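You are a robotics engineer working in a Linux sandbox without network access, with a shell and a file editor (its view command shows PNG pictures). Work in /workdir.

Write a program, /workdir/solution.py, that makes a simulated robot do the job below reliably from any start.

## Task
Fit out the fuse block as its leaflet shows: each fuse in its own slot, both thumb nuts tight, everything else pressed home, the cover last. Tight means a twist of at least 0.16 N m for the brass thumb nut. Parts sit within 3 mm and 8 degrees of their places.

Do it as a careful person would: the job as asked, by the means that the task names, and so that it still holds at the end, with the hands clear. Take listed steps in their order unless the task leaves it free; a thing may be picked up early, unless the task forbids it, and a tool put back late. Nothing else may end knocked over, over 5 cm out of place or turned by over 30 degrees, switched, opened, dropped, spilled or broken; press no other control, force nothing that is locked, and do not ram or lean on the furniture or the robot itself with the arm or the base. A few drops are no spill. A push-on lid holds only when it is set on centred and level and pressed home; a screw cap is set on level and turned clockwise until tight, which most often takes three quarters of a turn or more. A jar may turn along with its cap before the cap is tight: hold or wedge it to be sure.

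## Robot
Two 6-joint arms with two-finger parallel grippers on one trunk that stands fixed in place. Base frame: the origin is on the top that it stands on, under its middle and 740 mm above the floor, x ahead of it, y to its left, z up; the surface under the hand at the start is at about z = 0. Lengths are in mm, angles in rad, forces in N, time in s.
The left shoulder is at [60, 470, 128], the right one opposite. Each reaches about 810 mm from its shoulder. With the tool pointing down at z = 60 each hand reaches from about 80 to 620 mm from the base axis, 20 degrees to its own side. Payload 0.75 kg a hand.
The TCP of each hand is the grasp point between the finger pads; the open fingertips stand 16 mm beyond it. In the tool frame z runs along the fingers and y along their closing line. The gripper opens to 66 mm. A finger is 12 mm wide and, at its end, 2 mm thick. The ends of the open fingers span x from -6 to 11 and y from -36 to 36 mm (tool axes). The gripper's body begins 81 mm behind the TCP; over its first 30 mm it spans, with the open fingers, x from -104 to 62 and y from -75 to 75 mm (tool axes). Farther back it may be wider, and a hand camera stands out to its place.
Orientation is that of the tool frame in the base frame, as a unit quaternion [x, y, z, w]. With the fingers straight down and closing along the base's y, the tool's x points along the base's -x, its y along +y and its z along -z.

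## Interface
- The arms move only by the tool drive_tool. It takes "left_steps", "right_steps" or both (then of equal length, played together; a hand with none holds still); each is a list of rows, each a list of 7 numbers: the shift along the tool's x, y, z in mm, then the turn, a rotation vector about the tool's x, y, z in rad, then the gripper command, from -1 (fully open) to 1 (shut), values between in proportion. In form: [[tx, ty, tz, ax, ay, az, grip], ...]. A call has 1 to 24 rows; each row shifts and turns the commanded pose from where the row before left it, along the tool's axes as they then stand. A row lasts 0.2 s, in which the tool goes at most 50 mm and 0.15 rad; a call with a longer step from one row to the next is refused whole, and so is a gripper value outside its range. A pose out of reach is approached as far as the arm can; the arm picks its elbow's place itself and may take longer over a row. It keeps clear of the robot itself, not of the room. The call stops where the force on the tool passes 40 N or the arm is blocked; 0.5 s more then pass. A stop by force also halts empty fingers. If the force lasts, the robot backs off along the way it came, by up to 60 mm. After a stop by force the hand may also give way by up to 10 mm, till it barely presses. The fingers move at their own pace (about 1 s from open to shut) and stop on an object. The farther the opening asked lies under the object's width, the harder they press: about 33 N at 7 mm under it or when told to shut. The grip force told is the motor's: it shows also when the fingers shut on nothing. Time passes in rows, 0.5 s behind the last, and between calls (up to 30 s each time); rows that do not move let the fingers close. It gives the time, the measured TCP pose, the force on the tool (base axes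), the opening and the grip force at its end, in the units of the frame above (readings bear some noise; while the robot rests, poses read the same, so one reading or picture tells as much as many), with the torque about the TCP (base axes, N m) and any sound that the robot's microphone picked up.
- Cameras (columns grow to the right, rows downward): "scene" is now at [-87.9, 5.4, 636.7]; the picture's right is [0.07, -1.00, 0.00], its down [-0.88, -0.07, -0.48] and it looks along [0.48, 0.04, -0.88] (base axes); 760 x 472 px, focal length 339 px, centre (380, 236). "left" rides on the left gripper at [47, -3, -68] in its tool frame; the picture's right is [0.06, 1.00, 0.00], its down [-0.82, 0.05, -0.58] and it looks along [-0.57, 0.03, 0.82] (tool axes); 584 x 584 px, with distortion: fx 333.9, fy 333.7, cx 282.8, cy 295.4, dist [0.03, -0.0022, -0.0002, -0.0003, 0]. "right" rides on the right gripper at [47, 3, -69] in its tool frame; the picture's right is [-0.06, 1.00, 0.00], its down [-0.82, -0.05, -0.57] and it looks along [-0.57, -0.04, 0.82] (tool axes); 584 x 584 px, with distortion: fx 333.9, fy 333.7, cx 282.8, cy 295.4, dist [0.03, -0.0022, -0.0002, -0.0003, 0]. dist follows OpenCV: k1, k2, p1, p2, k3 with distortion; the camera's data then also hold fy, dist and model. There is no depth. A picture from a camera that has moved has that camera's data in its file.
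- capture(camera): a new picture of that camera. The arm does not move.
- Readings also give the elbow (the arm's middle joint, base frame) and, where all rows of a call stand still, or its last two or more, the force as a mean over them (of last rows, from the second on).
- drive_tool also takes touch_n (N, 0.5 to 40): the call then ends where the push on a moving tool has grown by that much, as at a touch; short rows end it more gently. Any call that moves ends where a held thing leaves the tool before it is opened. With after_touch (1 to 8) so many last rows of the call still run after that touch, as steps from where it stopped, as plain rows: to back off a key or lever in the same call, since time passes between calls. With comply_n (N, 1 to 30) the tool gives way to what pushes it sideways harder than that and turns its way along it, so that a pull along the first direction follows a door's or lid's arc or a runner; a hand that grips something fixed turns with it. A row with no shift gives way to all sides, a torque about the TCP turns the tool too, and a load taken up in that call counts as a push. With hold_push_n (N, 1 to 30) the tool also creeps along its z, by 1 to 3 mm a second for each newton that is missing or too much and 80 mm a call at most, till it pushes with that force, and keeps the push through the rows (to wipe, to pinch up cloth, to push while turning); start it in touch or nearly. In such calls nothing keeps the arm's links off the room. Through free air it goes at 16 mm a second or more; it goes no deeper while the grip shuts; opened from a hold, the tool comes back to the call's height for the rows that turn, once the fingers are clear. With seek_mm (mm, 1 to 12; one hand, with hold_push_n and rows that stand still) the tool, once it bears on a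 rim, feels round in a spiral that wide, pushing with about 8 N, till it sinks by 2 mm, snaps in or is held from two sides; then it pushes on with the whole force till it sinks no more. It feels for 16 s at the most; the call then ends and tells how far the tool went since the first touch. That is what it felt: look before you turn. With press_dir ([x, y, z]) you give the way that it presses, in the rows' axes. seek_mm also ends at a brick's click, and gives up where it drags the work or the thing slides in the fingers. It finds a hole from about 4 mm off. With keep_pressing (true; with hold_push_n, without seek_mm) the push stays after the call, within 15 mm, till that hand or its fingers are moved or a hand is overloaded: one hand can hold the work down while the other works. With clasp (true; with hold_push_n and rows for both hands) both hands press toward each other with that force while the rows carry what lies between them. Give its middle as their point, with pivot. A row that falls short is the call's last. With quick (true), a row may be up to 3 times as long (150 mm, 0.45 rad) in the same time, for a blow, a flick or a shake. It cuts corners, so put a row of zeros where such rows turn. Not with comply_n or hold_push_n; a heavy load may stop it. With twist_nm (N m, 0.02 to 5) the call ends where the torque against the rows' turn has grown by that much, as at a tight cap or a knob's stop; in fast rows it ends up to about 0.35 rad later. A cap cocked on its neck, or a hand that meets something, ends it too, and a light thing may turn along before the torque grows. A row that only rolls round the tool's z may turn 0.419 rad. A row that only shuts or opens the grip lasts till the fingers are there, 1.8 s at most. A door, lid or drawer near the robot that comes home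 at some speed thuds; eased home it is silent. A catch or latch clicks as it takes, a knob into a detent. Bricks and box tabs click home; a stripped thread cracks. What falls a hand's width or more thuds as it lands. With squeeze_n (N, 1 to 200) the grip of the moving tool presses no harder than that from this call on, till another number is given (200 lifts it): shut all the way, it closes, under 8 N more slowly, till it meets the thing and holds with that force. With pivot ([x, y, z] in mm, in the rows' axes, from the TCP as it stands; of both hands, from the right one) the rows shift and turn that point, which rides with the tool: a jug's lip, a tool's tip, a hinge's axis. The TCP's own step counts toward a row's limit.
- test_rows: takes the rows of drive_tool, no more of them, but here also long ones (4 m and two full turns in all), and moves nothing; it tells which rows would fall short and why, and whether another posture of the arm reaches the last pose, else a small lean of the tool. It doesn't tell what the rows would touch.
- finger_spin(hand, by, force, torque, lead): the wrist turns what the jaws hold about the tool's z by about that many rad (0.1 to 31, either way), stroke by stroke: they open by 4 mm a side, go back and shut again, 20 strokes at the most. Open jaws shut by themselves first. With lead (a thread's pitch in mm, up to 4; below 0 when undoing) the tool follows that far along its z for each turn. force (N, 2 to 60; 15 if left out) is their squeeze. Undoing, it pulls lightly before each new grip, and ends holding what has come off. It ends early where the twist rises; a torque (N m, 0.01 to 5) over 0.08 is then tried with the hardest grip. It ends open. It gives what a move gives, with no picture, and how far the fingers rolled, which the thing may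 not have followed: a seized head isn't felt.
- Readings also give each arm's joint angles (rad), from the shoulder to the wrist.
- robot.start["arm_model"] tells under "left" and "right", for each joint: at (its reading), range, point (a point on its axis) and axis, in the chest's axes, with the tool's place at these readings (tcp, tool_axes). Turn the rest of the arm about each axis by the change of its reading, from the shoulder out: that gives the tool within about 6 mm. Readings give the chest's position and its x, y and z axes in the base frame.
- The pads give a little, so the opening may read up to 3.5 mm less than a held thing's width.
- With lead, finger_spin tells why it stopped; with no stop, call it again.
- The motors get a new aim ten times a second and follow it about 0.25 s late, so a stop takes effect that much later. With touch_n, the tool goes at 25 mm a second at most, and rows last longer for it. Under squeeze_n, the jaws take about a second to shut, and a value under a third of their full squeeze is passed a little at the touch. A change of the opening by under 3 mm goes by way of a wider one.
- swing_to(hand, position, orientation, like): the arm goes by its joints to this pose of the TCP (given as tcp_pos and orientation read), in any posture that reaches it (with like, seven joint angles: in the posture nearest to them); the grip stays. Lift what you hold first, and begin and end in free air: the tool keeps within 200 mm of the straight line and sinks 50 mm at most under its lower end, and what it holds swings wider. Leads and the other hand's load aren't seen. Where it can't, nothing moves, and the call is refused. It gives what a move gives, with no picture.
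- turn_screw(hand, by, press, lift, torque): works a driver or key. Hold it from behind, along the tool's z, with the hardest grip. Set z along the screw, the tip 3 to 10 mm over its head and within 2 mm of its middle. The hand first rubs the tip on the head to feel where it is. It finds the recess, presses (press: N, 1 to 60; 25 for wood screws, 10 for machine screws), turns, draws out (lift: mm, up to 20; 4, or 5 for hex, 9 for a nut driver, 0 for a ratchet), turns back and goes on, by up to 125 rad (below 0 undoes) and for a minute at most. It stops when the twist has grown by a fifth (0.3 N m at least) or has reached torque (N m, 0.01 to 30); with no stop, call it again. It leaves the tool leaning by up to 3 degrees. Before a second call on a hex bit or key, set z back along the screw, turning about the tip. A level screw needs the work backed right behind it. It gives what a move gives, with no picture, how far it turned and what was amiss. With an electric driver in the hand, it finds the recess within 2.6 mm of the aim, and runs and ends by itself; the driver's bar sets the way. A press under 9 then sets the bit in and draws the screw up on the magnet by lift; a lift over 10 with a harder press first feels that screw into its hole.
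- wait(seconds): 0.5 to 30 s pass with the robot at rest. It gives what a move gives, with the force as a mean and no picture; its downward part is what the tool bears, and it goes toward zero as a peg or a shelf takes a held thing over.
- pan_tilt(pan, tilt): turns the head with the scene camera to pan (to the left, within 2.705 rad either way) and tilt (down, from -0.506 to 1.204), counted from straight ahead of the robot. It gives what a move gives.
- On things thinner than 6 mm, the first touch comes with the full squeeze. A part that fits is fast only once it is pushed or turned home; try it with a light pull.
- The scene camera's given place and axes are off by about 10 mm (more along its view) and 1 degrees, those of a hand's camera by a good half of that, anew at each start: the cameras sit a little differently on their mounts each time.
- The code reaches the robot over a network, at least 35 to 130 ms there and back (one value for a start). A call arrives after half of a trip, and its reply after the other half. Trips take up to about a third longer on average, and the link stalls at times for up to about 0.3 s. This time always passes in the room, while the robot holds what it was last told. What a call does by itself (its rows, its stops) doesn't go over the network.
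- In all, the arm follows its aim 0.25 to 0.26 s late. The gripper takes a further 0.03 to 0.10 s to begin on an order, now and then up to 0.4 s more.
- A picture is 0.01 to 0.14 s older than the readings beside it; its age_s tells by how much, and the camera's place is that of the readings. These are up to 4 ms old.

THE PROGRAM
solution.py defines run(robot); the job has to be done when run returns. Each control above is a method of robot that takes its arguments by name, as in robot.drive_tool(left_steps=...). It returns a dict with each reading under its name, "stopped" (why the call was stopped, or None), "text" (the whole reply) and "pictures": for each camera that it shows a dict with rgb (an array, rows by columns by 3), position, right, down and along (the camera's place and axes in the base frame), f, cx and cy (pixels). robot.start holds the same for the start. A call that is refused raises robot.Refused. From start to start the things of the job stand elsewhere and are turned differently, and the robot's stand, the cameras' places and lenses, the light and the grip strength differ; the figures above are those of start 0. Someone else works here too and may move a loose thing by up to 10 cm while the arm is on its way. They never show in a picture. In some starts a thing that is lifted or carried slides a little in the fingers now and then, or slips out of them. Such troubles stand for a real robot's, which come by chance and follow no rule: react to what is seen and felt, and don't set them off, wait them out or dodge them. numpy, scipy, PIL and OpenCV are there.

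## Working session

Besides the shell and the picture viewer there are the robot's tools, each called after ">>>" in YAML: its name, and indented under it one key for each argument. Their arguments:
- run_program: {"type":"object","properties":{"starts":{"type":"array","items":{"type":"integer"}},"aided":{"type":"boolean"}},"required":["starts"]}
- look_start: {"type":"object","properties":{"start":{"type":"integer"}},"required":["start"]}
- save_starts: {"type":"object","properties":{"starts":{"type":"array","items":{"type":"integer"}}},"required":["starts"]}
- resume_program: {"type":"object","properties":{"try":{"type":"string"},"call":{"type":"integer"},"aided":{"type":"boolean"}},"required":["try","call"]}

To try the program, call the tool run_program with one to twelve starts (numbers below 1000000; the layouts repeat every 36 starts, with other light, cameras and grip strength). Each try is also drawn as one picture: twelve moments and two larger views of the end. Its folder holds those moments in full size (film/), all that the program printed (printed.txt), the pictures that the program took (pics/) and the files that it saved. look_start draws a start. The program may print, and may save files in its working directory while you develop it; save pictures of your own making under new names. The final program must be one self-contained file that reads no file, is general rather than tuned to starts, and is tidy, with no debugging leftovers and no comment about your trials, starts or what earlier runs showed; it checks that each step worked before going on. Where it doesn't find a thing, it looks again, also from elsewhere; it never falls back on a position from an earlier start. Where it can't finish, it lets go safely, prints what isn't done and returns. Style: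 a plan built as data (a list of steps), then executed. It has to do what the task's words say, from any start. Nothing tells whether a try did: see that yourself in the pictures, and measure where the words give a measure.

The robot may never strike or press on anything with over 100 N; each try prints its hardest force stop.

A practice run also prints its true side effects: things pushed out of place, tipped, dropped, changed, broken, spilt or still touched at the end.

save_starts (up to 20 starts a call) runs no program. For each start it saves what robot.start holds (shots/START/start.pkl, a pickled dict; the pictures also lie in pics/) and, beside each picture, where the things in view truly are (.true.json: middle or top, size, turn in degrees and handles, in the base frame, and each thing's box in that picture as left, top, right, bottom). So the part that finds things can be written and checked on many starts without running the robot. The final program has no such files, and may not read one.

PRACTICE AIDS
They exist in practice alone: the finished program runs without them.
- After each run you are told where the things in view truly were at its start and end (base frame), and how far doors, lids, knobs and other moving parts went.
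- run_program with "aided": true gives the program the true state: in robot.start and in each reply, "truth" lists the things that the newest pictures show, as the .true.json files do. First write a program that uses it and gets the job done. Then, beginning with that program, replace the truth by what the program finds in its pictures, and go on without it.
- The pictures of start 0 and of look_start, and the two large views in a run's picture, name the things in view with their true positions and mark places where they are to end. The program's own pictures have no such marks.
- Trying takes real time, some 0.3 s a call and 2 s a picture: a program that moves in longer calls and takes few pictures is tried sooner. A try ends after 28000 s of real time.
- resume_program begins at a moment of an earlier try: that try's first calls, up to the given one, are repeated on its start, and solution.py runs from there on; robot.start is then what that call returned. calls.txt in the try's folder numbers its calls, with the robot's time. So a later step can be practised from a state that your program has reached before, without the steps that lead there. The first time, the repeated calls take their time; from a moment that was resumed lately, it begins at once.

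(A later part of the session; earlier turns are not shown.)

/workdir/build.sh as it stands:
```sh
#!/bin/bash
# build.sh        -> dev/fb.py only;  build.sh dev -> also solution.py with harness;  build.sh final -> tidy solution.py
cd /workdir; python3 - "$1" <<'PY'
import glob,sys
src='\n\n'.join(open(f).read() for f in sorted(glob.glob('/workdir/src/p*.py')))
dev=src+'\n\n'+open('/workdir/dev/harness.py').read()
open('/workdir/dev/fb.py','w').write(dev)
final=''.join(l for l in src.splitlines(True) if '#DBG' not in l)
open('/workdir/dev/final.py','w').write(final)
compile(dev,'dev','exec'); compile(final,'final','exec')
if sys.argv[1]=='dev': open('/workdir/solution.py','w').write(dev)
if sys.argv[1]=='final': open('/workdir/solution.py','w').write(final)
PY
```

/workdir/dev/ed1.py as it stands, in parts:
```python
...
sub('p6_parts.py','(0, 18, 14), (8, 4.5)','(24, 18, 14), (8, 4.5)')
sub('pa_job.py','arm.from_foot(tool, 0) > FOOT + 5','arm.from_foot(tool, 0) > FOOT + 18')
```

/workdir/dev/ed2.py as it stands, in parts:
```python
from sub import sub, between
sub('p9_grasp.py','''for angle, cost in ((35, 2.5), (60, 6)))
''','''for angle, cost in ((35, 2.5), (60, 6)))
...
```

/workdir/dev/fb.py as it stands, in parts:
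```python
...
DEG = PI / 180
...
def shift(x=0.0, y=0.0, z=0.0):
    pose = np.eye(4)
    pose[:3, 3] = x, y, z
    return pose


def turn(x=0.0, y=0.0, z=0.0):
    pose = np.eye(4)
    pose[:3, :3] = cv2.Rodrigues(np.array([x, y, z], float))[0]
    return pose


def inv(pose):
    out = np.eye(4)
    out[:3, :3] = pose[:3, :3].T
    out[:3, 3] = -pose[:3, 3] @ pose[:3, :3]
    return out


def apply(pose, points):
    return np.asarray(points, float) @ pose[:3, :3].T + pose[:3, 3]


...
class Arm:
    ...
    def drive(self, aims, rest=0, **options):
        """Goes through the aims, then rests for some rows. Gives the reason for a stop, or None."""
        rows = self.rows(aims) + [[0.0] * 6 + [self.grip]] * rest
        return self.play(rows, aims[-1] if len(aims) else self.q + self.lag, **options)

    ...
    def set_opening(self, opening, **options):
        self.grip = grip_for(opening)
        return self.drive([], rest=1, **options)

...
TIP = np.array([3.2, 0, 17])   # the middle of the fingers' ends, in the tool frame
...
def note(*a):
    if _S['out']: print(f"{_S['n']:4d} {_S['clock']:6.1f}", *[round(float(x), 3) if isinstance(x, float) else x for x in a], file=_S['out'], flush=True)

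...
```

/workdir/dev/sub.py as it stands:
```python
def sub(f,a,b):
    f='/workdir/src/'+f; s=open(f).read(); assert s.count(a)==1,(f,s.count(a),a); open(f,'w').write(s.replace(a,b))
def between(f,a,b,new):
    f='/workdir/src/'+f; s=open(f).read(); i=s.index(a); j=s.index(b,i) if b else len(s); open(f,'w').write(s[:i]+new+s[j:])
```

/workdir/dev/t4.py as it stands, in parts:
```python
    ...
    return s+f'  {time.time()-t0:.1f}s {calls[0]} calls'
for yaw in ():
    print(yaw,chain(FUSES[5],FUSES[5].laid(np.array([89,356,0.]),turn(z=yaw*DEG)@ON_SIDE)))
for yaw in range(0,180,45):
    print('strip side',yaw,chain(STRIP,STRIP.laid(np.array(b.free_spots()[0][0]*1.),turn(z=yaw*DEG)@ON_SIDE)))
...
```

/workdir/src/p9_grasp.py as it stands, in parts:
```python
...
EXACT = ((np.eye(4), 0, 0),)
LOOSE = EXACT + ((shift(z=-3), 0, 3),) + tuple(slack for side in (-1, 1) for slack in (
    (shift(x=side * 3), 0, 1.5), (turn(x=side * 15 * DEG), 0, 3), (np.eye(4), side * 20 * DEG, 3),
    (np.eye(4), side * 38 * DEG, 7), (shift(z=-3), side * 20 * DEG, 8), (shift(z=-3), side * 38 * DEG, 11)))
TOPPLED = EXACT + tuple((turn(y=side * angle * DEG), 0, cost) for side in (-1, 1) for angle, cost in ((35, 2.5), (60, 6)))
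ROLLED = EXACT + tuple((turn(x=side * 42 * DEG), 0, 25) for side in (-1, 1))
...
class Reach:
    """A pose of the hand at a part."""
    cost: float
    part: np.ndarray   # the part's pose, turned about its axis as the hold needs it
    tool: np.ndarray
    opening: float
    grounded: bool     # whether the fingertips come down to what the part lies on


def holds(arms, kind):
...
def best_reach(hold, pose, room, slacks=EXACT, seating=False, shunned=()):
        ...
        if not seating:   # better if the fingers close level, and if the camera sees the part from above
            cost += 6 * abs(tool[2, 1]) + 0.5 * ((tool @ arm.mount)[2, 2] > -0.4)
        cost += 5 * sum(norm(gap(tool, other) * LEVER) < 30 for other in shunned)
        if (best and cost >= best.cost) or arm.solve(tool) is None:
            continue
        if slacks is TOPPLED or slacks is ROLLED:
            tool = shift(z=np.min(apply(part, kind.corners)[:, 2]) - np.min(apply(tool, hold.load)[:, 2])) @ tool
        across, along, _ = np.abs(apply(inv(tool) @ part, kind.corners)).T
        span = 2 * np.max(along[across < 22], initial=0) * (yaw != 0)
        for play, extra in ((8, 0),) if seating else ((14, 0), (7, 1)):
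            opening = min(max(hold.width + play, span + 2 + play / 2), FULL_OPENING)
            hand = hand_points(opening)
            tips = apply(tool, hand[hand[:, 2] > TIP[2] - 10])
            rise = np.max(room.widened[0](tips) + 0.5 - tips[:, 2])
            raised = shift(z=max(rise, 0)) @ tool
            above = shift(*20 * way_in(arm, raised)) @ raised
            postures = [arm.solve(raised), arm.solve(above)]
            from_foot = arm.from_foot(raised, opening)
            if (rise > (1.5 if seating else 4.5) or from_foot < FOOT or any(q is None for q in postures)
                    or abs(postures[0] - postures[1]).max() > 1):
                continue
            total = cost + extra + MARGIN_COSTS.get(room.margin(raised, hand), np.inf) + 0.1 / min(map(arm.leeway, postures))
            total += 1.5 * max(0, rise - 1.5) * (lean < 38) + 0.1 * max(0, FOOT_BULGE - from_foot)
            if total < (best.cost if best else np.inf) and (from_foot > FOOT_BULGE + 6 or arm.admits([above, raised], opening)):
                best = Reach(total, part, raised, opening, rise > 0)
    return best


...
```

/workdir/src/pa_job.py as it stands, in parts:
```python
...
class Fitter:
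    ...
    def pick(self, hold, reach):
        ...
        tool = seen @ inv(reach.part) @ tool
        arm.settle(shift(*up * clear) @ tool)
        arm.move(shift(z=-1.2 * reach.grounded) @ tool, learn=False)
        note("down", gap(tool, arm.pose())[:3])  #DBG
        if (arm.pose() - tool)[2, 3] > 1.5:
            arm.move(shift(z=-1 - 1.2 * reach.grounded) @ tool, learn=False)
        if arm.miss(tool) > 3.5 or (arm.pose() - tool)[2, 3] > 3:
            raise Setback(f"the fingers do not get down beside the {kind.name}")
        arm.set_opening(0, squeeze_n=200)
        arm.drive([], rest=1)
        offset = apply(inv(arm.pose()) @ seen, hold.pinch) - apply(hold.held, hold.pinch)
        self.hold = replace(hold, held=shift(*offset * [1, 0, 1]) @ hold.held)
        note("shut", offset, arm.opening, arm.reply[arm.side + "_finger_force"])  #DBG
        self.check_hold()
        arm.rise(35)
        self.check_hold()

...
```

View /workdir/view/a.png

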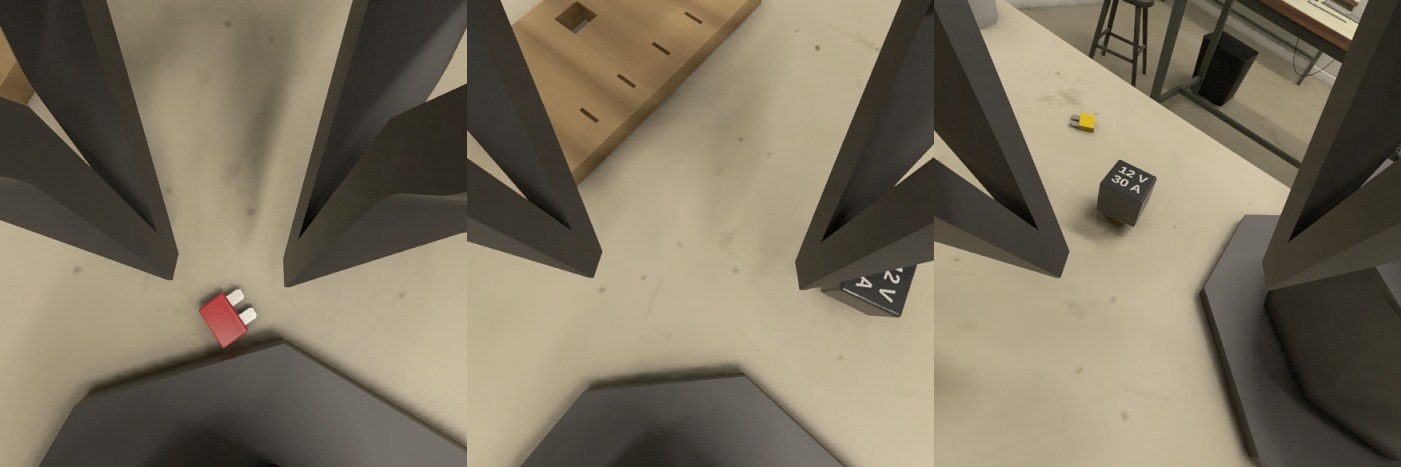

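```bash
cd /workdir/dev; cat > ed3.py <<'E'
from sub import sub, between
between('p9_grasp.py','LOOSE = EXACT','TOPPLED =','''LOOSE = EXACT + ((shift(z=-3), 0, 3),) + tuple(slack for side in (-1, 1) for slack in (
    (shift(x=side * 3), 0, 1.5), (turn(x=side * 15 * DEG), 0, 3),
    *((shift(x), side * yaw * DEG, cost + abs(x) / 3) for yaw, cost in ((14, 2), (26, 4), (38, 8)) for x in (0, -3, 3))))
''')
sub('p9_grasp.py','''    grounded: bool     # whether the fingertips come down to what the part lies on
''','''    grounded: bool     # whether the fingertips come down to what the part lies on
    askew: bool        # whether the closing fingers have to turn the part
''')
sub('p9_grasp.py','''            if total < (best.cost if best else np.inf) and''','''            overlap = TIP[2] - apply(inv(raised) @ part, hold.pinch)[2]   # too little lets a part that is askew squirt out
            total += 4 * abs(yaw) * max(0, 2.5 - overlap)
            if total < (best.cost if best else np.inf) and''')
sub('p9_grasp.py','opening, rise > 0)','opening, rise > 0, yaw != 0)')
sub('pa_job.py','''        arm.set_opening(0, squeeze_n=200)
        arm.drive([], rest=1)
        offset''','''        if reach.askew:
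            arm.set_opening(0, squeeze_n=4)
            note("gently", arm.opening, arm.reply[arm.side + "_finger_force"])  #DBG
        arm.set_opening(0, squeeze_n=200)
        arm.drive([], rest=1)
        offset''')
E
python3 ed3.py; ../build.sh; sed -i 's/for yaw in ():/for yaw in (0,45,100,200,290):/; /strip/d; s/^for yaw in range(0,180,45):$//' t4.py; python3 t4.py 2>&1 | head -30; grep -E "SETBACK|down |pick|hover" ../runs/034_start45/out.txt | sed -n 7,20p | cut -c1-170
```

```text
0 l45/13.7w19o33r128>45/5.7  6.1s 17 calls
45 l45/14.3w19o33r123>45/5.7  6.2s 36 calls
100 l30/8.8w20o34r129 B l45/5.3w19o33r426>45/5.7  12.6s 26 calls
200 l30/7.9w19o33r122 B l45/5.3w19o33r426>45/5.7  13.0s 74 calls
290 l30/8.9w20o34r128 B l45/5.3w19o33r426>45/5.7  13.0s 30 calls
  77  193.1 down [1.11 0.69 0.65]
  93  217.5 pick right [162.83 -63.3   20.6 ] z [-0.  0. -1.] x [ 1. -0. -0.] 32 0.12 [ 1.33  0.39  1.76 -0.04  1.02 -1.85]
  97  231.1 hover right [-0.64 -0.28 -0.  ] -0.13 0.622
 100  236.4 down [ 0.83 -0.01 -0.27]
 108  246.0 SETBACK dropped on purpose
 117  273.6 pick right [193.18 -67.48  15.58] z [ 0.7   0.06 -0.71] x [0.7  0.06 0.71] 66.0 19.402 [ 1.59  0.45  1.93 -1.04  1.03 -1.  ]
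 121  305.8 hover right [ 0.5 -0.5  0. ] -0.222 0.578
 124  311.0 down [3.87 1.45 9.85]
 125  312.6 SETBACK the fingers do not get down beside the main fuse strip
 134  339.1 pick right [192.9  -68.58  15.58] z [ 0.66  0.26 -0.71] x [0.66 0.26 0.71] 66.0 23.445 [ 1.57  0.36  2.1  -1.25  0.81 -1.03]
 139  377.2 hover right [0.58 0.04 0.  ] -0.403 0.553
 141  381.0 down [2.1  0.02 5.54]
 142  382.2 SETBACK the fingers do not get down beside the main fuse strip
 167  470.1 pick right [198.58 -62.53  21.5 ] z [ 0.  0. -1.] x [-0.29 -0.96 -0.  ] 28 1.925 [ 1.25  0.42  1.71 -0.04  1.04 -0.07]
```

```bash
cd /workdir/dev; cat > ed4.py <<'E'
from sub import sub, between
sub('p9_grasp.py','''(yaw != 0)
        for play''','''(yaw != 0)
        if span > hold.width + 14:
            continue
        for play''')
E
python3 ed4.py; cd ..; grep -h END runs/033_start{87,58}/out.txt runs/031_start*/out.txt | head -12; mv only.json only.json.034; ./build.sh dev
```

```text
1055 1956.0 END cpu 195 real 2723
 988 1841.4 END cpu 236 real 2705
1034 1963.5 END cpu 265 real 2153
 984 1833.2 END cpu 193 real 2003
 984 1927.5 END cpu 187 real 2065
 991 1979.2 END cpu 252 real 2186
1807 2996.2 END cpu 75 real 3655
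 851 1598.9 END cpu 212 real 1798
1005 1890.8 END cpu 206 real 2050
 810 1573.7 END cpu 174 real 1759
 945 1829.5 END cpu 182 real 1953
 650 1296.6 END cpu 232 real 1571
```

>>> run_program:
  starts: [181,184,186,189,190,191,194,197,201,211]
  aided: true

```text
start 181: the program ran to its end; ended at 1910 s after 1011 calls; force stops 0; side effects: none; picture: runs/035_start181/film.png
truly, at the start (base frame, mm): main fuse strip middle [468.0, -80.0, 7.0], turned -6.0 degrees; red fuse middle [318.0, 101.0, 3.0], turned 153.0 degrees; blue fuse middle [421.0, -13.0, 3.0], turned 53.0 degrees; yellow fuse middle [439.0, 136.0, 3.0], turned 15.0 degrees; white fuse middle [123.0, -17.0, 3.0], turned -25.0 degrees; green fuse middle [212.0, 146.0, 3.0], turned 125.0 degrees; black relay middle [468.0, 87.0, 18.0], turned -148.0 degrees; black relay middle [96.0, 286.0, 18.0], turned 174.0 degrees; silver flasher can middle [110.0, 197.0, 22.0], turned -72.0 degrees; brass thumb nut middle [235.0, -359.0, 7.0], turned -9.0 degrees; red stud boot middle [136.0, -314.0, 7.0], turned -174.0 degrees; brass thumb nut middle [468.0, -447.0, 7.0], turned -72.0 degrees; red stud boot middle [499.0, -304.0, 7.0], turned 37.0 degrees; clear cover middle [397.0, -304.0, 48.0], turned -100.0 degrees; fuse rest middle [320.0, 255.0, 7.0], turned -90.0 degrees; leaflet middle [606.0, 152.0, 133.0], turned -89.0 degrees
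truly, at the end (base frame, mm): main fuse strip middle [294.0, -118.0, 50.0], turned 88.0 degrees; orange fuse middle [271.0, -15.0, 43.0], turned -90.0 degrees; red fuse middle [271.0, 31.0, 43.0], turned -90.0 degrees; blue fuse middle [271.0, -61.0, 43.0], turned -90.0 degrees; yellow fuse middle [271.0, 8.0, 43.0], turned -90.0 degrees; white fuse middle [271.0, -84.0, 43.0], turned -90.0 degrees; green fuse middle [271.0, -38.0, 43.0], turned -90.0 degrees; black relay middle [317.0, -20.0, 49.0], turned -90.0 degrees; black relay middle [317.0, 24.0, 49.0], turned 90.0 degrees; silver flasher can middle [317.0, -66.0, 52.0], turned -90.0 degrees; brass thumb nut middle [267.0, -118.0, 51.0], turned -54.0 degrees; red stud boot middle [267.0, -118.0, 66.0], turned -163.0 degrees; brass thumb nut middle [323.0, -118.0, 51.0], turned 139.0 degrees; red stud boot middle [323.0, -118.0, 66.0], turned 152.0 degrees; clear cover middle [295.0, -45.0, 62.0], turned 90.0 degrees; fuse rest middle [320.0, 255.0, 7.0], turned -90.0 degrees
Setback: the stud boot is not where it was seen.
The block is fitted out.

start 184: the program ran to its end; ended at 1914 s after 1037 calls; force stops 1, the hardest at 46 N; side effects: none; picture: runs/035_start184/film.png
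truly, at the start (base frame, mm): main fuse strip middle [265.0, -339.0, 7.0], turned 59.0 degrees; orange fuse middle [426.0, 328.0, 3.0], turned -101.0 degrees; red fuse middle [423.0, 112.0, 3.0], turned 46.0 degrees; blue fuse middle [476.0, 79.0, 3.0], turned 83.0 degrees; white fuse middle [435.0, 188.0, 3.0], turned 48.0 degrees; green fuse middle [159.0, 75.0, 3.0], turned -128.0 degrees; black relay middle [430.0, -31.0, 18.0], turned 165.0 degrees; black relay middle [168.0, 226.0, 18.0], turned 21.0 degrees; silver flasher can middle [461.0, 33.0, 22.0], turned 71.0 degrees; brass thumb nut middle [300.0, -248.0, 7.0], turned 160.0 degrees; red stud boot middle [103.0, -145.0, 7.0], turned -67.0 degrees; brass thumb nut middle [154.0, -84.0, 7.0], turned -45.0 degrees; red stud boot middle [233.0, -106.0, 7.0], turned -63.0 degrees; clear cover middle [509.0, -217.0, 48.0], turned -116.0 degrees; leaflet middle [605.0, 221.0, 133.0], turned -89.0 degrees; fuse rest middle [320.0, 355.0, 7.0], turned -90.0 degrees
truly, at the end (base frame, mm): main fuse strip middle [294.0, -18.0, 50.0], turned -92.0 degrees; orange fuse middle [271.0, 85.0, 43.0], turned 90.0 degrees; red fuse middle [271.0, 131.0, 43.0], turned -90.0 degrees; blue fuse middle [271.0, 39.0, 43.0], turned -90.0 degrees; yellow fuse middle [271.0, 108.0, 43.0], turned -90.0 degrees; white fuse middle [271.0, 16.0, 43.0], turned -90.0 degrees; green fuse middle [271.0, 62.0, 43.0], turned -90.0 degrees; black relay middle [317.0, 124.0, 48.0], turned 180.0 degrees; black relay middle [317.0, 80.0, 49.0], turned 0.0 degrees; silver flasher can middle [317.0, 34.0, 52.0], turned 89.0 degrees; brass thumb nut middle [267.0, -18.0, 51.0], turned -81.0 degrees; red stud boot middle [267.0, -18.0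, 66.0], turned 151.0 degrees; brass thumb nut middle [323.0, -18.0, 51.0], turned 42.0 degrees; red stud boot middle [323.0, -18.0, 66.0], turned 112.0 degrees; clear cover middle [295.0, 55.0, 62.0], turned -90.0 degrees; fuse rest middle [320.0, 355.0, 7.0], turned -90.0 degrees
Setback: the right arm stopped in row 9 (right hand): the held thing left the tool.
Setback: the left arm stopped in row 11 (left hand): the held thing left the tool.
Setback: the fingers stand 0.0 mm apart on the cover.
The block is fitted out.

start 186: the program ran to its end; ended at 1957 s after 1100 calls; force stops 0; side effects: none; picture: runs/035_start186/film.png
truly, at the start (base frame, mm): main fuse strip middle [162.0, -355.0, 7.0], turned -116.0 degrees; orange fuse middle [430.0, 326.0, 3.0], turned -128.0 degrees; red fuse middle [87.0, 149.0, 3.0], turned -149.0 degrees; yellow fuse middle [503.0, 402.0, 3.0], turned -41.0 degrees; white fuse middle [404.0, -47.0, 3.0], turned -131.0 degrees; green fuse middle [469.0, 148.0, 3.0], turned 156.0 degrees; black relay middle [471.0, 260.0, 18.0], turned -26.0 degrees; silver flasher can middle [476.0, 91.0, 22.0], turned 4.0 degrees; brass thumb nut middle [90.0, -64.0, 7.0], turned 84.0 degrees; red stud boot middle [300.0, -98.0, 7.0], turned -72.0 degrees; brass thumb nut middle [231.0, -201.0, 7.0], turned -162.0 degrees; red stud boot middle [389.0, -146.0, 7.0], turned -31.0 degrees; clear cover middle [526.0, -287.0, 48.0], turned -81.0 degrees; leaflet middle [634.0, 135.0, 133.0], turned -90.0 degrees; fuse rest middle [320.0, 355.0, 7.0], turned -90.0 degrees
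truly, at the end (base frame, mm): main fuse strip middle [294.0, -18.0, 50.0], turned -92.0 degrees; orange fuse middle [271.0, 85.0, 43.0], turned -90.0 degrees; red fuse middle [271.0, 131.0, 43.0], turned -90.0 degrees; blue fuse middle [271.0, 39.0, 43.0], turned -90.0 degrees; yellow fuse middle [271.0, 108.0, 43.0], turned -90.0 degrees; white fuse middle [271.0, 16.0, 43.0], turned -90.0 degrees; green fuse middle [271.0, 62.0, 43.0], turned -90.0 degrees; black relay middle [317.0, 80.0, 48.0], turned 180.0 degrees; black relay middle [317.0, 124.0, 49.0], turned -90.0 degrees; silver flasher can middle [317.0, 34.0, 52.0], turned -91.0 degrees; brass thumb nut middle [323.0, -18.0, 51.0], turned -113.0 degrees; red stud boot middle [323.0, -18.0, 66.0], turned -70.0 degrees; brass thumb nut middle [267.0, -18.0, 51.0], turned -55.0 degrees; red stud boot middle [267.0, -18.0, 66.0], turned -46.0 degrees; clear cover middle [295.0, 55.0, 62.0], turned -90.0 degrees; fuse rest middle [320.0, 355.0, 7.0], turned -90.0 degrees
Setback: the nut is not between the fingers.
Setback: the nut is not between the fingers.
Setback: the nut is not between the fingers.
Setback: the nut is not between the fingers.
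The block is fitted out.

start 189: the program ran to its end; ended at 2356 s after 1161 calls; force stops 0; side effects: none; picture: runs/035_start189/film.png
truly, at the start (base frame, mm): main fuse strip middle [122.0, -125.0, 7.0], turned -172.0 degrees; orange fuse middle [315.0, 421.0, 3.0], turned -32.0 degrees; red fuse middle [158.0, 247.0, 3.0], turned 107.0 degrees; blue fuse middle [120.0, 295.0, 3.0], turned 14.0 degrees; yellow fuse middle [485.0, 204.0, 3.0], turned -47.0 degrees; white fuse middle [206.0, 307.0, 3.0], turned -81.0 degrees; green fuse middle [305.0, 108.0, 3.0], turned 167.0 degrees; black relay middle [435.0, 76.0, 18.0], turned 3.0 degrees; black relay middle [379.0, -4.0, 18.0], turned 155.0 degrees; silver flasher can middle [113.0, 16.0, 22.0], turned -48.0 degrees; brass thumb nut middle [461.0, -11.0, 7.0], turned 28.0 degrees; brass thumb nut middle [417.0, -112.0, 7.0], turned 30.0 degrees; red stud boot middle [397.0, -198.0, 7.0], turned -96.0 degrees; clear cover middle [546.0, -241.0, 48.0], turned -27.0 degrees; fuse rest middle [320.0, 255.0, 7.0], turned -90.0 degrees; leaflet middle [622.0, 118.0, 133.0], turned -93.0 degrees
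truly, at the end (base frame, mm): main fuse strip middle [294.0, -118.0, 50.0], turned 88.0 degrees; orange fuse middle [271.0, -15.0, 43.0], turned -90.0 degrees; red fuse middle [271.0, 31.0, 43.0], turned -90.0 degrees; blue fuse middle [271.0, -61.0, 43.0], turned -90.0 degrees; yellow fuse middle [271.0, 8.0, 43.0], turned -90.0 degrees; white fuse middle [271.0, -84.0, 43.0], turned -90.0 degrees; green fuse middle [271.0, -38.0, 43.0], turned -90.0 degrees; black relay middle [317.0, 24.0, 48.0], turned 89.0 degrees; black relay middle [317.0, -20.0, 48.0], turned 90.0 degrees; silver flasher can middle [317.0, -66.0, 52.0], turned 90.0 degrees; brass thumb nut middle [323.0, -118.0, 51.0], turned -60.0 degrees; red stud boot middle [323.0, -118.0, 66.0], turned -24.0 degrees; brass thumb nut middle [267.0, -118.0, 51.0], turned 98.0 degrees; red stud boot middle [267.0, -118.0, 66.0], turned -136.0 degrees; clear cover middle [295.0, -45.0, 62.0], turned -90.0 degrees; fuse rest middle [320.0, 255.0, 7.0], turned -90.0 degrees
Setback: the nut does not come tight.
Setback: the green fuse has given way in the fingers.
The block is fitted out.

start 190: the program ran to its end; ended at 1927 s after 1034 calls; force stops 0; side effects: none; picture: runs/035_start190/film.png
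truly, at the start (base frame, mm): main fuse strip middle [182.0, -268.0, 7.0], turned -145.0 degrees; orange fuse middle [354.0, 437.0, 3.0], turned 19.0 degrees; red fuse middle [149.0, 37.0, 3.0], turned -171.0 degrees; blue fuse middle [450.0, 203.0, 3.0], turned -71.0 degrees; yellow fuse middle [424.0, 19.0, 3.0], turned -19.0 degrees; white fuse middle [139.0, 118.0, 3.0], turned -166.0 degrees; green fuse middle [390.0, 17.0, 3.0], turned 51.0 degrees; black relay middle [179.0, 376.0, 18.0], turned -49.0 degrees; black relay middle [454.0, 302.0, 18.0], turned -11.0 degrees; silver flasher can middle [486.0, 65.0, 22.0], turned -164.0 degrees; brass thumb nut middle [458.0, -164.0, 7.0], turned -130.0 degrees; red stud boot middle [530.0, -388.0, 7.0], turned 143.0 degrees; brass thumb nut middle [183.0, -197.0, 7.0], turned -105.0 degrees; red stud boot middle [461.0, -102.0, 7.0], turned 104.0 degrees; clear cover middle [412.0, -317.0, 48.0], turned -80.0 degrees; fuse rest middle [320.0, 255.0, 7.0], turned -90.0 degrees
truly, at the end (base frame, mm): main fuse strip middle [294.0, -118.0, 50.0], turned 89.0 degrees; orange fuse middle [271.0, -15.0, 43.0], turned -90.0 degrees; red fuse middle [271.0, 31.0, 43.0], turned -90.0 degrees; blue fuse middle [271.0, -61.0, 43.0], turned -90.0 degrees; yellow fuse middle [271.0, 8.0, 43.0], turned -90.0 degrees; white fuse middle [271.0, -84.0, 43.0], turned -90.0 degrees; green fuse middle [271.0, -38.0, 43.0], turned -90.0 degrees; black relay middle [317.0, 24.0, 48.0], turned 180.0 degrees; black relay middle [317.0, -20.0, 48.0], turned 179.0 degrees; silver flasher can middle [317.0, -66.0, 52.0], turned 91.0 degrees; brass thumb nut middle [323.0, -118.0, 51.0], turned -58.0 degrees; red stud boot middle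 [323.0, -118.0, 66.0], turned 54.0 degrees; brass thumb nut middle [267.0, -118.0, 51.0], turned -176.0 degrees; red stud boot middle [267.0, -118.0, 66.0], turned -103.0 degrees; clear cover middle [295.0, -45.0, 62.0], turned 90.0 degrees; fuse rest middle [320.0, 255.0, 7.0], turned -90.0 degrees
The block is fitted out.

start 191: the program ran to its end; ended at 1876 s after 957 calls; force stops 0; side effects: none; picture: runs/035_start191/film.png
truly, at the start (base frame, mm): main fuse strip middle [393.0, -142.0, 7.0], turned -28.0 degrees; orange fuse middle [106.0, -6.0, 3.0], turned -1.0 degrees; red fuse middle [123.0, 184.0, 3.0], turned 98.0 degrees; blue fuse middle [377.0, 391.0, 3.0], turned 131.0 degrees; yellow fuse middle [393.0, -62.0, 3.0], turned 35.0 degrees; white fuse middle [391.0, -17.0, 3.0], turned -112.0 degrees; green fuse middle [31.0, 297.0, 3.0], turned 144.0 degrees; black relay middle [350.0, 30.0, 18.0], turned 99.0 degrees; black relay middle [385.0, 80.0, 18.0], turned 170.0 degrees; silver flasher can middle [328.0, -126.0, 22.0], turned 37.0 degrees; brass thumb nut middle [214.0, -296.0, 7.0], turned -136.0 degrees; red stud boot middle [424.0, -310.0, 7.0], turned 117.0 degrees; brass thumb nut middle [60.0, -323.0, 7.0], turned 60.0 degrees; red stud boot middle [274.0, -342.0, 7.0], turned -80.0 degrees; clear cover middle [508.0, -455.0, 48.0], turned -167.0 degrees; fuse rest middle [270.0, 205.0, 7.0], turned -90.0 degrees
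truly, at the end (base frame, mm): main fuse strip middle [244.0, -169.0, 50.0], turned -91.0 degrees; orange fuse middle [221.0, -65.0, 43.0], turned -90.0 degrees; red fuse middle [221.0, -19.0, 43.0], turned -90.0 degrees; blue fuse middle [221.0, -111.0, 43.0], turned -90.0 degrees; yellow fuse middle [221.0, -42.0, 43.0], turned -90.0 degrees; white fuse middle [221.0, -134.0, 43.0], turned -90.0 degrees; green fuse middle [221.0, -88.0, 43.0], turned -90.0 degrees; black relay middle [267.0, -26.0, 49.0], turned 90.0 degrees; black relay middle [267.0, -70.0, 48.0], turned 179.0 degrees; silver flasher can middle [267.0, -116.0, 52.0], turned 88.0 degrees; brass thumb nut middle [273.0, -168.0, 51.0], turned 130.0 degrees; red stud boot middle [217.0, -168.0, 66.0], turned -180.0 degrees; brass thumb nut middle [217.0, -168.0, 51.0], turned -61.0 degrees; red stud boot middle [273.0, -168.0, 66.0], turned -43.0 degrees; clear cover middle [245.0, -95.0, 62.0], turned -90.0 degrees; fuse rest middle [270.0, 205.0, 7.0], turned -90.0 degrees
Setback: the white fuse has given way in the fingers.
The block is fitted out.

start 194: the program ran to its end; ended at 2147 s after 1106 calls; force stops 0; side effects: none; picture: runs/035_start194/film.png
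truly, at the start (base frame, mm): main fuse strip middle [193.0, -348.0, 7.0], turned 114.0 degrees; orange fuse middle [437.0, 154.0, 3.0], turned 99.0 degrees; blue fuse middle [487.0, 395.0, 3.0], turned -139.0 degrees; yellow fuse middle [207.0, 138.0, 10.0], turned -14.0 degrees; white fuse middle [437.0, 441.0, 3.0], turned 71.0 degrees; green fuse middle [420.0, 299.0, 3.0], turned 41.0 degrees; black relay middle [438.0, 230.0, 18.0], turned -89.0 degrees; black relay middle [477.0, 311.0, 18.0], turned -175.0 degrees; silver flasher can middle [450.0, 86.0, 22.0], turned 177.0 degrees; brass thumb nut middle [401.0, -23.0, 7.0], turned 118.0 degrees; red stud boot middle [318.0, -107.0, 7.0], turned 45.0 degrees; brass thumb nut middle [392.0, -117.0, 7.0], turned 78.0 degrees; red stud boot middle [450.0, -74.0, 7.0], turned 27.0 degrees; clear cover middle [377.0, -334.0, 48.0], turned 15.0 degrees; fuse rest middle [320.0, 355.0, 7.0], turned -90.0 degrees; leaflet middle [608.0, 143.0, 133.0], turned -90.0 degrees
truly, at the end (base frame, mm): main fuse strip middle [295.0, -18.0, 50.0], turned -91.0 degrees; orange fuse middle [271.0, 85.0, 43.0], turned -90.0 degrees; red fuse middle [271.0, 131.0, 43.0], turned -90.0 degrees; blue fuse middle [271.0, 39.0, 43.0], turned -90.0 degrees; yellow fuse middle [271.0, 108.0, 43.0], turned -90.0 degrees; white fuse middle [271.0, 16.0, 43.0], turned -90.0 degrees; green fuse middle [271.0, 62.0, 43.0], turned -90.0 degrees; black relay middle [317.0, 124.0, 49.0], turned -1.0 degrees; black relay middle [317.0, 81.0, 49.0], turned -90.0 degrees; silver flasher can middle [317.0, 34.0, 52.0], turned -90.0 degrees; brass thumb nut middle [323.0, -18.0, 51.0], turned 106.0 degrees; red stud boot middle [323.0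, -18.0, 66.0], turned 131.0 degrees; brass thumb nut middle [267.0, -18.0, 51.0], turned 65.0 degrees; red stud boot middle [267.0, -18.0, 66.0], turned 147.0 degrees; clear cover middle [295.0, 55.0, 62.0], turned 90.0 degrees; fuse rest middle [320.0, 355.0, 7.0], turned -90.0 degrees
Setback: the nut is not between the fingers.
Setback: the stud boot is not where it was seen.
Setback: the cover has popped out again.
The block is fitted out.

start 197: the program ran to its end; ended at 1724 s after 921 calls; force stops 0; side effects: none; picture: runs/035_start197/film.png
truly, at the start (base frame, mm): main fuse strip middle [76.0, -216.0, 7.0], turned -169.0 degrees; red fuse middle [356.0, -44.0, 3.0], turned -4.0 degrees; blue fuse middle [323.0, -64.0, 6.0], turned -169.0 degrees; yellow fuse middle [408.0, -36.0, 3.0], turned -104.0 degrees; white fuse middle [364.0, 32.0, 3.0], turned 74.0 degrees; green fuse middle [406.0, 280.0, 3.0], turned -22.0 degrees; black relay middle [417.0, 58.0, 18.0], turned 117.0 degrees; black relay middle [375.0, -143.0, 18.0], turned -49.0 degrees; silver flasher can middle [428.0, 373.0, 22.0], turned -162.0 degrees; brass thumb nut middle [359.0, -202.0, 7.0], turned -78.0 degrees; red stud boot middle [98.0, -99.0, 7.0], turned -122.0 degrees; brass thumb nut middle [444.0, -221.0, 7.0], turned -70.0 degrees; red stud boot middle [208.0, -278.0, 7.0], turned 163.0 degrees; clear cover middle [352.0, -377.0, 48.0], turned 26.0 degrees; fuse rest middle [270.0, 205.0, 7.0], turned -90.0 degrees; leaflet middle [584.0, -15.0, 133.0], turned -90.0 degrees
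truly, at the end (base frame, mm): main fuse strip middle [244.0, -168.0, 50.0], turned 88.0 degrees; orange fuse middle [221.0, -65.0, 43.0], turned -90.0 degrees; red fuse middle [221.0, -19.0, 43.0], turned -90.0 degrees; blue fuse middle [221.0, -111.0, 43.0], turned -90.0 degrees; yellow fuse middle [221.0, -42.0, 43.0], turned -90.0 degrees; white fuse middle [221.0, -134.0, 43.0], turned -90.0 degrees; green fuse middle [221.0, -88.0, 43.0], turned -90.0 degrees; black relay middle [267.0, -26.0, 49.0], turned 90.0 degrees; black relay middle [267.0, -70.0, 48.0], turned 90.0 degrees; silver flasher can middle [267.0, -116.0, 52.0], turned -89.0 degrees; brass thumb nut middle [217.0, -168.0, 51.0], turned -115.0 degrees; red stud boot middle [273.0, -168.0, 66.0], turned -148.0 degrees; brass thumb nut middle [273.0, -168.0, 51.0], turned 107.0 degrees; red stud boot middle [217.0, -168.0, 66.0], turned -134.0 degrees; clear cover middle [245.0, -95.0, 62.0], turned 90.0 degrees; fuse rest middle [270.0, 205.0, 7.0], turned -90.0 degrees
The block is fitted out.

start 201: the program ran to its end; ended at 2315 s after 1225 calls; force stops 0; side effects: none; picture: runs/035_start201/film.png
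truly, at the start (base frame, mm): main fuse strip middle [166.0, -65.0, 7.0], turned -93.0 degrees; orange fuse middle [373.0, 500.0, 3.0], turned 104.0 degrees; red fuse middle [209.0, 239.0, 8.0], turned -90.0 degrees; blue fuse middle [397.0, 166.0, 3.0], turned -75.0 degrees; yellow fuse middle [80.0, 295.0, 3.0], turned -77.0 degrees; white fuse middle [126.0, 236.0, 3.0], turned -67.0 degrees; green fuse middle [165.0, 194.0, 7.0], turned 0.0 degrees; black relay middle [442.0, 559.0, 18.0], turned 21.0 degrees; black relay middle [430.0, 260.0, 18.0], turned 151.0 degrees; silver flasher can middle [366.0, 89.0, 22.0], turned 75.0 degrees; brass thumb nut middle [200.0, -171.0, 7.0], turned -132.0 degrees; red stud boot middle [355.0, -219.0, 7.0], turned -102.0 degrees; brass thumb nut middle [184.0, -343.0, 7.0], turned 62.0 degrees; red stud boot middle [352.0, -129.0, 7.0], turned 4.0 degrees; clear cover middle [455.0, -178.0, 48.0], turned -100.0 degrees; leaflet middle [568.0, 162.0, 133.0], turned -91.0 degrees
truly, at the end (base frame, mm): main fuse strip middle [244.0, 31.0, 50.0], turned -90.0 degrees; orange fuse middle [221.0, 135.0, 43.0], turned -90.0 degrees; red fuse middle [221.0, 181.0, 43.0], turned -90.0 degrees; blue fuse middle [221.0, 89.0, 43.0], turned -90.0 degrees; yellow fuse middle [221.0, 158.0, 43.0], turned -90.0 degrees; white fuse middle [221.0, 66.0, 43.0], turned -90.0 degrees; green fuse middle [221.0, 112.0, 43.0], turned -90.0 degrees; black relay middle [267.0, 130.0, 48.0], turned -90.0 degrees; black relay middle [267.0, 174.0, 49.0], turned 90.0 degrees; silver flasher can middle [267.0, 84.0, 52.0], turned 92.0 degrees; brass thumb nut middle [217.0, 32.0, 51.0], turned -28.0 degrees; red stud boot middle [217.0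, 32.0, 66.0], turned -22.0 degrees; brass thumb nut middle [273.0, 32.0, 51.0], turned 157.0 degrees; red stud boot middle [273.0, 32.0, 66.0], turned -135.0 degrees; clear cover middle [245.0, 105.0, 62.0], turned -90.0 degrees; fuse rest middle [270.0, 405.0, 7.0], turned -90.0 degrees
Setback: the nut does not come tight.
The block is fitted out.

start 211: the program ran to its end; ended at 1943 s after 1000 calls; force stops 0; side effects: none; picture: runs/035_start211/film.png
truly, at the start (base frame, mm): main fuse strip middle [288.0, -392.0, 7.0], turned 35.0 degrees; orange fuse middle [463.0, -3.0, 3.0], turned -104.0 degrees; red fuse middle [110.0, 78.0, 3.0], turned -177.0 degrees; blue fuse middle [426.0, 203.0, 3.0], turned 98.0 degrees; yellow fuse middle [212.0, 22.0, 3.0], turned 105.0 degrees; white fuse middle [265.0, 75.0, 11.0], turned -149.0 degrees; green fuse middle [461.0, 124.0, 3.0], turned -136.0 degrees; black relay middle [387.0, 112.0, 18.0], turned -10.0 degrees; black relay middle [411.0, 18.0, 18.0], turned 128.0 degrees; silver flasher can middle [469.0, 259.0, 22.0], turned -132.0 degrees; brass thumb nut middle [128.0, -335.0, 7.0], turned -141.0 degrees; red stud boot middle [367.0, -438.0, 7.0], turned -48.0 degrees; brass thumb nut middle [112.0, -109.0, 7.0], turned -107.0 degrees; red stud boot middle [189.0, -56.0, 7.0], turned 104.0 degrees; clear cover middle [534.0, -343.0, 48.0], turned 70.0 degrees; fuse rest middle [320.0, 255.0, 7.0], turned -90.0 degrees
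truly, at the end (base frame, mm): main fuse strip middle [294.0, -118.0, 50.0], turned 88.0 degrees; orange fuse middle [271.0, -15.0, 43.0], turned 90.0 degrees; red fuse middle [271.0, 31.0, 43.0], turned -90.0 degrees; blue fuse middle [271.0, -61.0, 43.0], turned -90.0 degrees; yellow fuse middle [271.0, 8.0, 43.0], turned -90.0 degrees; white fuse middle [271.0, -84.0, 43.0], turned -90.0 degrees; green fuse middle [271.0, -38.0, 43.0], turned -90.0 degrees; black relay middle [317.0, 24.0, 48.0], turned 90.0 degrees; black relay middle [317.0, -20.0, 49.0], turned -1.0 degrees; silver flasher can middle [317.0, -66.0, 52.0], turned -89.0 degrees; brass thumb nut middle [267.0, -118.0, 51.0], turned 139.0 degrees; red stud boot middle [267.0, -118.0, 66.0], turned 10.0 degrees; brass thumb nut middle [323.0, -118.0, 51.0], turned 43.0 degrees; red stud boot middle [323.0, -118.0, 66.0], turned -139.0 degrees; clear cover middle [295.0, -45.0, 62.0], turned -90.0 degrees; fuse rest middle [320.0, 255.0, 7.0], turned -90.0 degrees
Setback: the thumb nut is not where it was seen.
Setback: the nut is not between the fingers.
The block is fitted out.
```

```bash
cd /workdir; cp -r src src_035; for s in 186; do grep -E "=====|stroke|SETBACK|at seat|block here" runs/035_start$s/out.txt | awk '/stud boot/{exit} {print}' | cut -c1-120 | awk '!/stroke 20 .*False/ || NR%7==0' | head -70; done
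```

```text
  44   83.3 ===== main fuse strip at (0, -73) cpu 47 real 266 MB 303
 117  155.2 block here [-1.07 -0.94 -0.46] [-0.19 -0.04 -0.  ]
 126  168.9 ===== thumb nut at (28, -73) cpu 50 real 357 MB 303
 143  205.5 block here [-0.98 -0.26 -0.77] [ 0.06 -0.15 -0.04]
 154  221.7 block here [-0.89 -1.07  0.09] [-0.03 -0.14  0.07]
 167  243.2 stroke 20 89.379 [ 0.84 -1.16  1.89] 22.1 0.06 False 
 217  320.3 stroke 20 89.277 [ 0.97 -1.7   0.8 ] 22.4 0.04 False 
 265  393.9 stroke 20 89.181 [ 0.98 -0.51  2.01] 22.8 0.01 False 
 310  466.8 stroke 20 89.385 [ 1.23 -0.19  1.9 ] 22.7 0.0 False 
 332  500.4 stroke 20 84.971 [ 0.76 -1.58  0.87] 22.5 -0.11 True 
 342  516.1 stroke 200 2.615 [-1.16 -0.43  0.16] 22.3 -0.07 True 
 350  526.0 stroke 200 4.03 [-1.17 -0.34  1.64] 22.0 -0.08 True 
 353  529.7 ===== thumb nut at (-28, -73) cpu 56 real 717 MB 303
 370  566.6 block here [-1.16 -1.02 -0.54] [-0.15  0.03  0.02]
 382  586.6 block here [-0.08 -0.68 -0.39] [-0.14  0.05 -0.03]
 433  664.8 stroke 20 89.151 [ 1.05 -0.69 -0.21] 22.3 0.05 False 
 452  703.7 SETBACK the nut is not between the fingers
 458  712.9 at seat [ 1.07 -0.95 -1.22] 0.667
 461  722.4 block here [ 0.11 -0.63 -0.14] [-0.1   0.06 -0.03]
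 477  748.1 stroke 20 89.114 [ 1.18 -1.18 -0.8 ] 22.1 0.04 False 
 488  769.3 SETBACK the nut is not between the fingers
 494  778.4 at seat [ 0.15 -1.41 -2.03] 0.661
 497  787.9 block here [-0.06 -0.74  0.06] [-0.11  0.09 -0.08]
 502  800.7 SETBACK the nut is not between the fingers
 508  809.9 at seat [ 0.24 -1.65 -1.89] 0.712
 511  818.7 block here [-0.29 -0.72 -0.12] [-0.14  0.08 -0.04]
 545  875.2 SETBACK the nut is not between the fingers
 551  884.4 at seat [-0.53 -1.15 -3.01] 0.667
 554  893.8 block here [ 0.3  -0.75  0.18] [-0.08  0.1  -0.09]
 606  980.3 stroke 20 89.425 [1.1  0.29 1.47] 22.2 0.03 False 
 632 1022.7 stroke 20 51.832 [ 0.43 -1.16 -1.11] 22.4 -0.19 True 
 639 1034.5 stroke 200 1.705 [-0.29 -0.43  0.38] 21.7 -0.15 True 
 643 1038.7 stroke 200 1.201 [ 0.63 -0.22  0.02] 21.9 -0.19 True 
```

```bash
cd /workdir; for s in 189 201; do echo == $s; grep -E "=====|stroke|SETBACK|at seat" runs/035_start$s/out.txt | awk '/stud boot/{exit} {print}' | awk '/stroke 20 .*False/{n++; next} {if(n)print "   ("n" free)"; n=0; print}' | cut -c1-100 | head -48; done
```

```text
== 189
  44   79.7 ===== main fuse strip at (0, -73) cpu 47 real 249 MB 304
  69  152.1 ===== thumb nut at (28, -73) cpu 51 real 326 MB 304
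   (3 free)
 110  242.5 stroke 20 82.331 [ 0.36 -0.88  3.32] 22.4 -0.05 True 
 117  257.4 stroke 200 33.905 [ 1.07 -0.39  0.59] 22.2 -0.02 False 
   (4 free)
 140  293.4 stroke 20 83.014 [ 0.79 -0.12  3.7 ] 22.3 0.01 True 
 147  308.0 stroke 200 34.071 [ 0.21 -1.03  0.69] 21.9 0.04 False 
   (4 free)
 173  351.7 stroke 20 84.438 [ 0.38 -1.29  3.29] 22.4 0.01 True 
 180  367.1 stroke 200 33.984 [ 0.65 -0.45 -0.12] 22.3 0.05 False 
   (7 free)
 222  436.2 stroke 20 80.934 [ 0.37 -1.01  3.3 ] 23.0 -0.05 True 
 229  451.2 stroke 200 34.102 [ 0.25 -0.82 -0.15] 22.2 0.07 False 
   (1 free)
 239  468.4 stroke 20 81.023 [ 0.27 -1.36  2.93] 22.2 -0.05 True 
 246  486.8 stroke 200 33.75 [-0.23 -0.94  1.5 ] 22.1 0.21 False 
 252  496.9 stroke 20 24.919 [-2.32 -1.46  1.54] 22.4 -0.15 True 
 260  510.4 stroke 200 7.22 [0.65 0.17 0.82] 22.0 -0.02 True 
 264  516.6 stroke 200 8.374 [ 1.1 -0.2  0.8] 22.2 -0.06 True 
 267  519.9 ===== thumb nut at (-28, -73) cpu 59 real 730 MB 304
   (24 free)
 437  789.9 stroke 20 32.086 [1.34 0.19 1.36] 21.9 -0.11 True 
 444  804.9 stroke 200 12.121 [ 0.66 -0.42  0.66] 22.0 -0.1 True 
 448  813.0 stroke 200 13.547 [ 0.62 -0.55  0.55] 22.1 -0.07 True 
 452  821.0 stroke 200 13.965 [ 0.42 -0.53  0.46] 22.0 -0.09 True 
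 456  828.8 stroke 200 14.298 [ 0.26 -0.7   0.46] 22.4 -0.09 True 
 460  836.7 stroke 200 16.03 [ 0.21 -0.83  0.48] 22.1 -0.05 True 
 464  844.4 stroke 200 16.544 [ 0.08 -0.68  0.38] 21.9 -0.07 True 
 468  852.5 stroke 200 16.734 [ 0.21 -0.72  0.39] 22.1 -0.08 True 
 472  860.9 stroke 200 17.647 [ 0.12 -0.79  0.41] 21.9 -0.04 True 
 476  868.8 stroke 200 17.287 [ 0.1  -0.77  0.1 ] 22.0 -0.09 True 
 480  877.0 stroke 200 17.501 [-0.08 -0.83  0.2 ] 22.0 -0.04 True 
 484  885.3 stroke 200 18.745 [ 0.11 -0.77  0.21] 22.5 -0.05 True 
 488  893.8 stroke 200 19.322 [-0.45 -0.98  0.41] 22.2 -0.08 True 
 492  902.8 stroke 200 19.712 [-0.43 -0.96  0.21] 22.1 -0.06 True 
 496  911.7 stroke 200 20.914 [-0.41 -0.98  0.14] 22.1 -0.08 True 
 500  919.8 stroke 200 20.782 [-0.37 -1.15  0.32] 22.0 -0.06 True 
 504  928.6 stroke 200 21.42 [-0.77 -1.21  0.32] 22.2 -0.09 True 
 508  937.8 stroke 200 21.672 [-0.82 -1.33  0.24] 22.0 -0.03 True 
 512  946.5 stroke 200 21.533 [-1.09 -1.54  0.33] 22.0 -0.08 True 
 516  956.1 stroke 200 22.637 [-1.27 -1.62  0.13] 22.3 -0.05 True 
 520  965.1 stroke 200 23.237 [-1.5  -1.58  0.13] 22.3 -0.07 True 
 528  980.6 stroke 200 25.31 [ 0.87 -0.43  1.66] 22.3 -0.08 True 
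 532  990.0 stroke 200 23.422 [ 0.57 -0.54  1.55] 22.0 -0.09 True 
 536  999.1 stroke 200 24.303 [ 0.8  -0.48  1.48] 22.3 -0.07 True 
 540 1008.3 stroke 200 24.778 [ 0.6  -0.75  1.49] 22.1 -0.03 True 
 544 1017.6 stroke 200 25.172 [ 0.87 -0.56  1.7 ] 22.0 -0.09 True 
== 201
  44   81.0 ===== main fuse strip at (0, -73) cpu 46 real 283 MB 301
  69  151.8 ===== thumb nut at (28, -73) cpu 50 real 346 MB 301
   (24 free)
 248  443.5 stroke 20 36.704 [ 0.63 -0.17  2.48] 22.4 -0.15 True 
 256  462.6 stroke 200 33.802 [ 5.08  1.86 -0.91] 22.0 0.13 False 
 264  475.4 stroke 20 11.854 [6.23 1.12 1.92] 21.5 -0.2 True 
 272  491.2 stroke 200 16.884 [ 0.84 -0.49  1.27] 21.9 0.07 True 
 276  499.9 stroke 200 19.664 [ 2.85 -0.19  1.36] 22.3 -0.07 True 
 285  514.7 stroke 200 18.575 [ 0.39 -0.76  1.67] 22.1 -0.06 True 
 289  522.6 stroke 200 18.945 [ 0.57 -0.89  1.77] 22.2 0.04 True 
 293  530.8 stroke 200 19.91 [ 0.69 -0.93  2.08] 22.5 -0.03 True 
 297  538.9 stroke 200 20.748 [ 0.87 -0.88  2.16] 22.3 0.02 True 
 301  547.5 stroke 200 21.214 [ 0.86 -0.59  2.46] 22.1 0.0 True 
 305  556.6 stroke 200 23.041 [ 2.57 -0.06  2.45] 22.3 0.01 True 
 312  569.8 stroke 200 22.071 [-1.01 -1.2   1.72] 22.2 0.09 True 
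 316  578.6 stroke 200 22.154 [-0.52 -1.15  1.61] 22.2 -0.05 True 
 320  587.3 stroke 200 23.07 [-0.08 -0.85  1.71] 22.2 -0.06 True 
 324  596.0 stroke 200 24.06 [ 0.04 -0.94  2.34] 22.4 0.01 True 
 328  605.4 stroke 200 24.95 [ 0.01 -1.19  2.46] 22.3 0.0 True 
 332  615.0 stroke 200 25.932 [ 0.67 -0.92  2.45] 22.1 0.02 True 
 336  625.6 stroke 200 33.705 [3.51 0.52 2.33] 22.3 0.23 False 
 343  636.5 stroke 20 19.927 [-1.1  -0.68  1.8 ] 22.3 -0.09 True 
 350  654.5 stroke 200 33.54 [3.7  0.7  2.15] 22.4 0.23 False 
 357  666.0 stroke 20 22.047 [3.97 0.94 1.65] 22.2 -0.14 True 
 365  684.3 stroke 200 33.41 [ 0.9  -1.19  2.57] 22.9 0.2 False 
 371  694.8 stroke 20 21.485 [ 0.15 -0.54  1.69] 22.4 -0.08 True 
 380  714.9 stroke 200 33.592 [-0.08 -1.65  4.18] 22.6 0.2 False 
 386  725.6 stroke 20 22.873 [-0.22 -0.72  3.7 ] 22.4 -0.08 True 
 394  743.3 stroke 200 33.597 [-0.33 -1.89  3.4 ] 22.8 0.18 False 
 400  754.3 stroke 20 22.289 [-0.27 -0.38  0.98] 22.2 -0.12 True 
 408  772.9 stroke 200 33.172 [-0.65 -1.9   2.29] 22.5 0.2 False 
 416  785.8 stroke 20 23.844 [-0.93 -1.    2.67] 22.4 -0.02 True 
 425  805.3 stroke 200 33.441 [ 1.75 -0.35  1.45] 22.8 0.18 False 
 432  816.8 stroke 20 4.024 [4.67 0.25 1.82] 21.9 -0.19 True 
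 441  836.0 stroke 200 33.384 [3.2  0.26 1.35] 22.5 0.2 False 
 447  846.5 stroke 20 5.05 [ 0.06 -0.26  1.75] 22.7 -0.16 True 
 454  864.2 stroke 200 33.657 [ 1.33 -0.95  2.06] 22.4 0.2 False 
 460  875.2 stroke 20 24.762 [-0.14 -0.52  1.46] 22.4 -0.08 True 
 467  892.4 stroke 200 33.363 [ 1.12 -0.95  1.27] 22.5 0.25 False 
 473  903.0 stroke 20 26.386 [3.81 0.94 1.15] 21.9 -0.12 True 
 482  923.4 stroke 200 33.161 [2.94 0.18 2.36] 22.0 0.21 False 
 484  925.3 SETBACK the nut does not come tight
 489  933.5 at seat [-0.68  0.14 -4.55] 0.703
 496  947.4 stroke 20 71.798 [ 4.35 10.69 -0.56] 14.7 -0.04 True 
 504  966.9 stroke 200 33.498 [ 0.43 -1.28  1.49] 22.3 0.18 False 
 510  977.5 stroke 20 2.485 [-0.27 -0.32  0.74] 22.4 -0.11 True 
 518  996.3 stroke 200 33.641 [ 0.32 -1.2   1.38] 22.3 0.22 False 
 524 1006.5 stroke 20 3.676 [ 4.13 -0.14  0.93] 22.5 -0.11 True 
```

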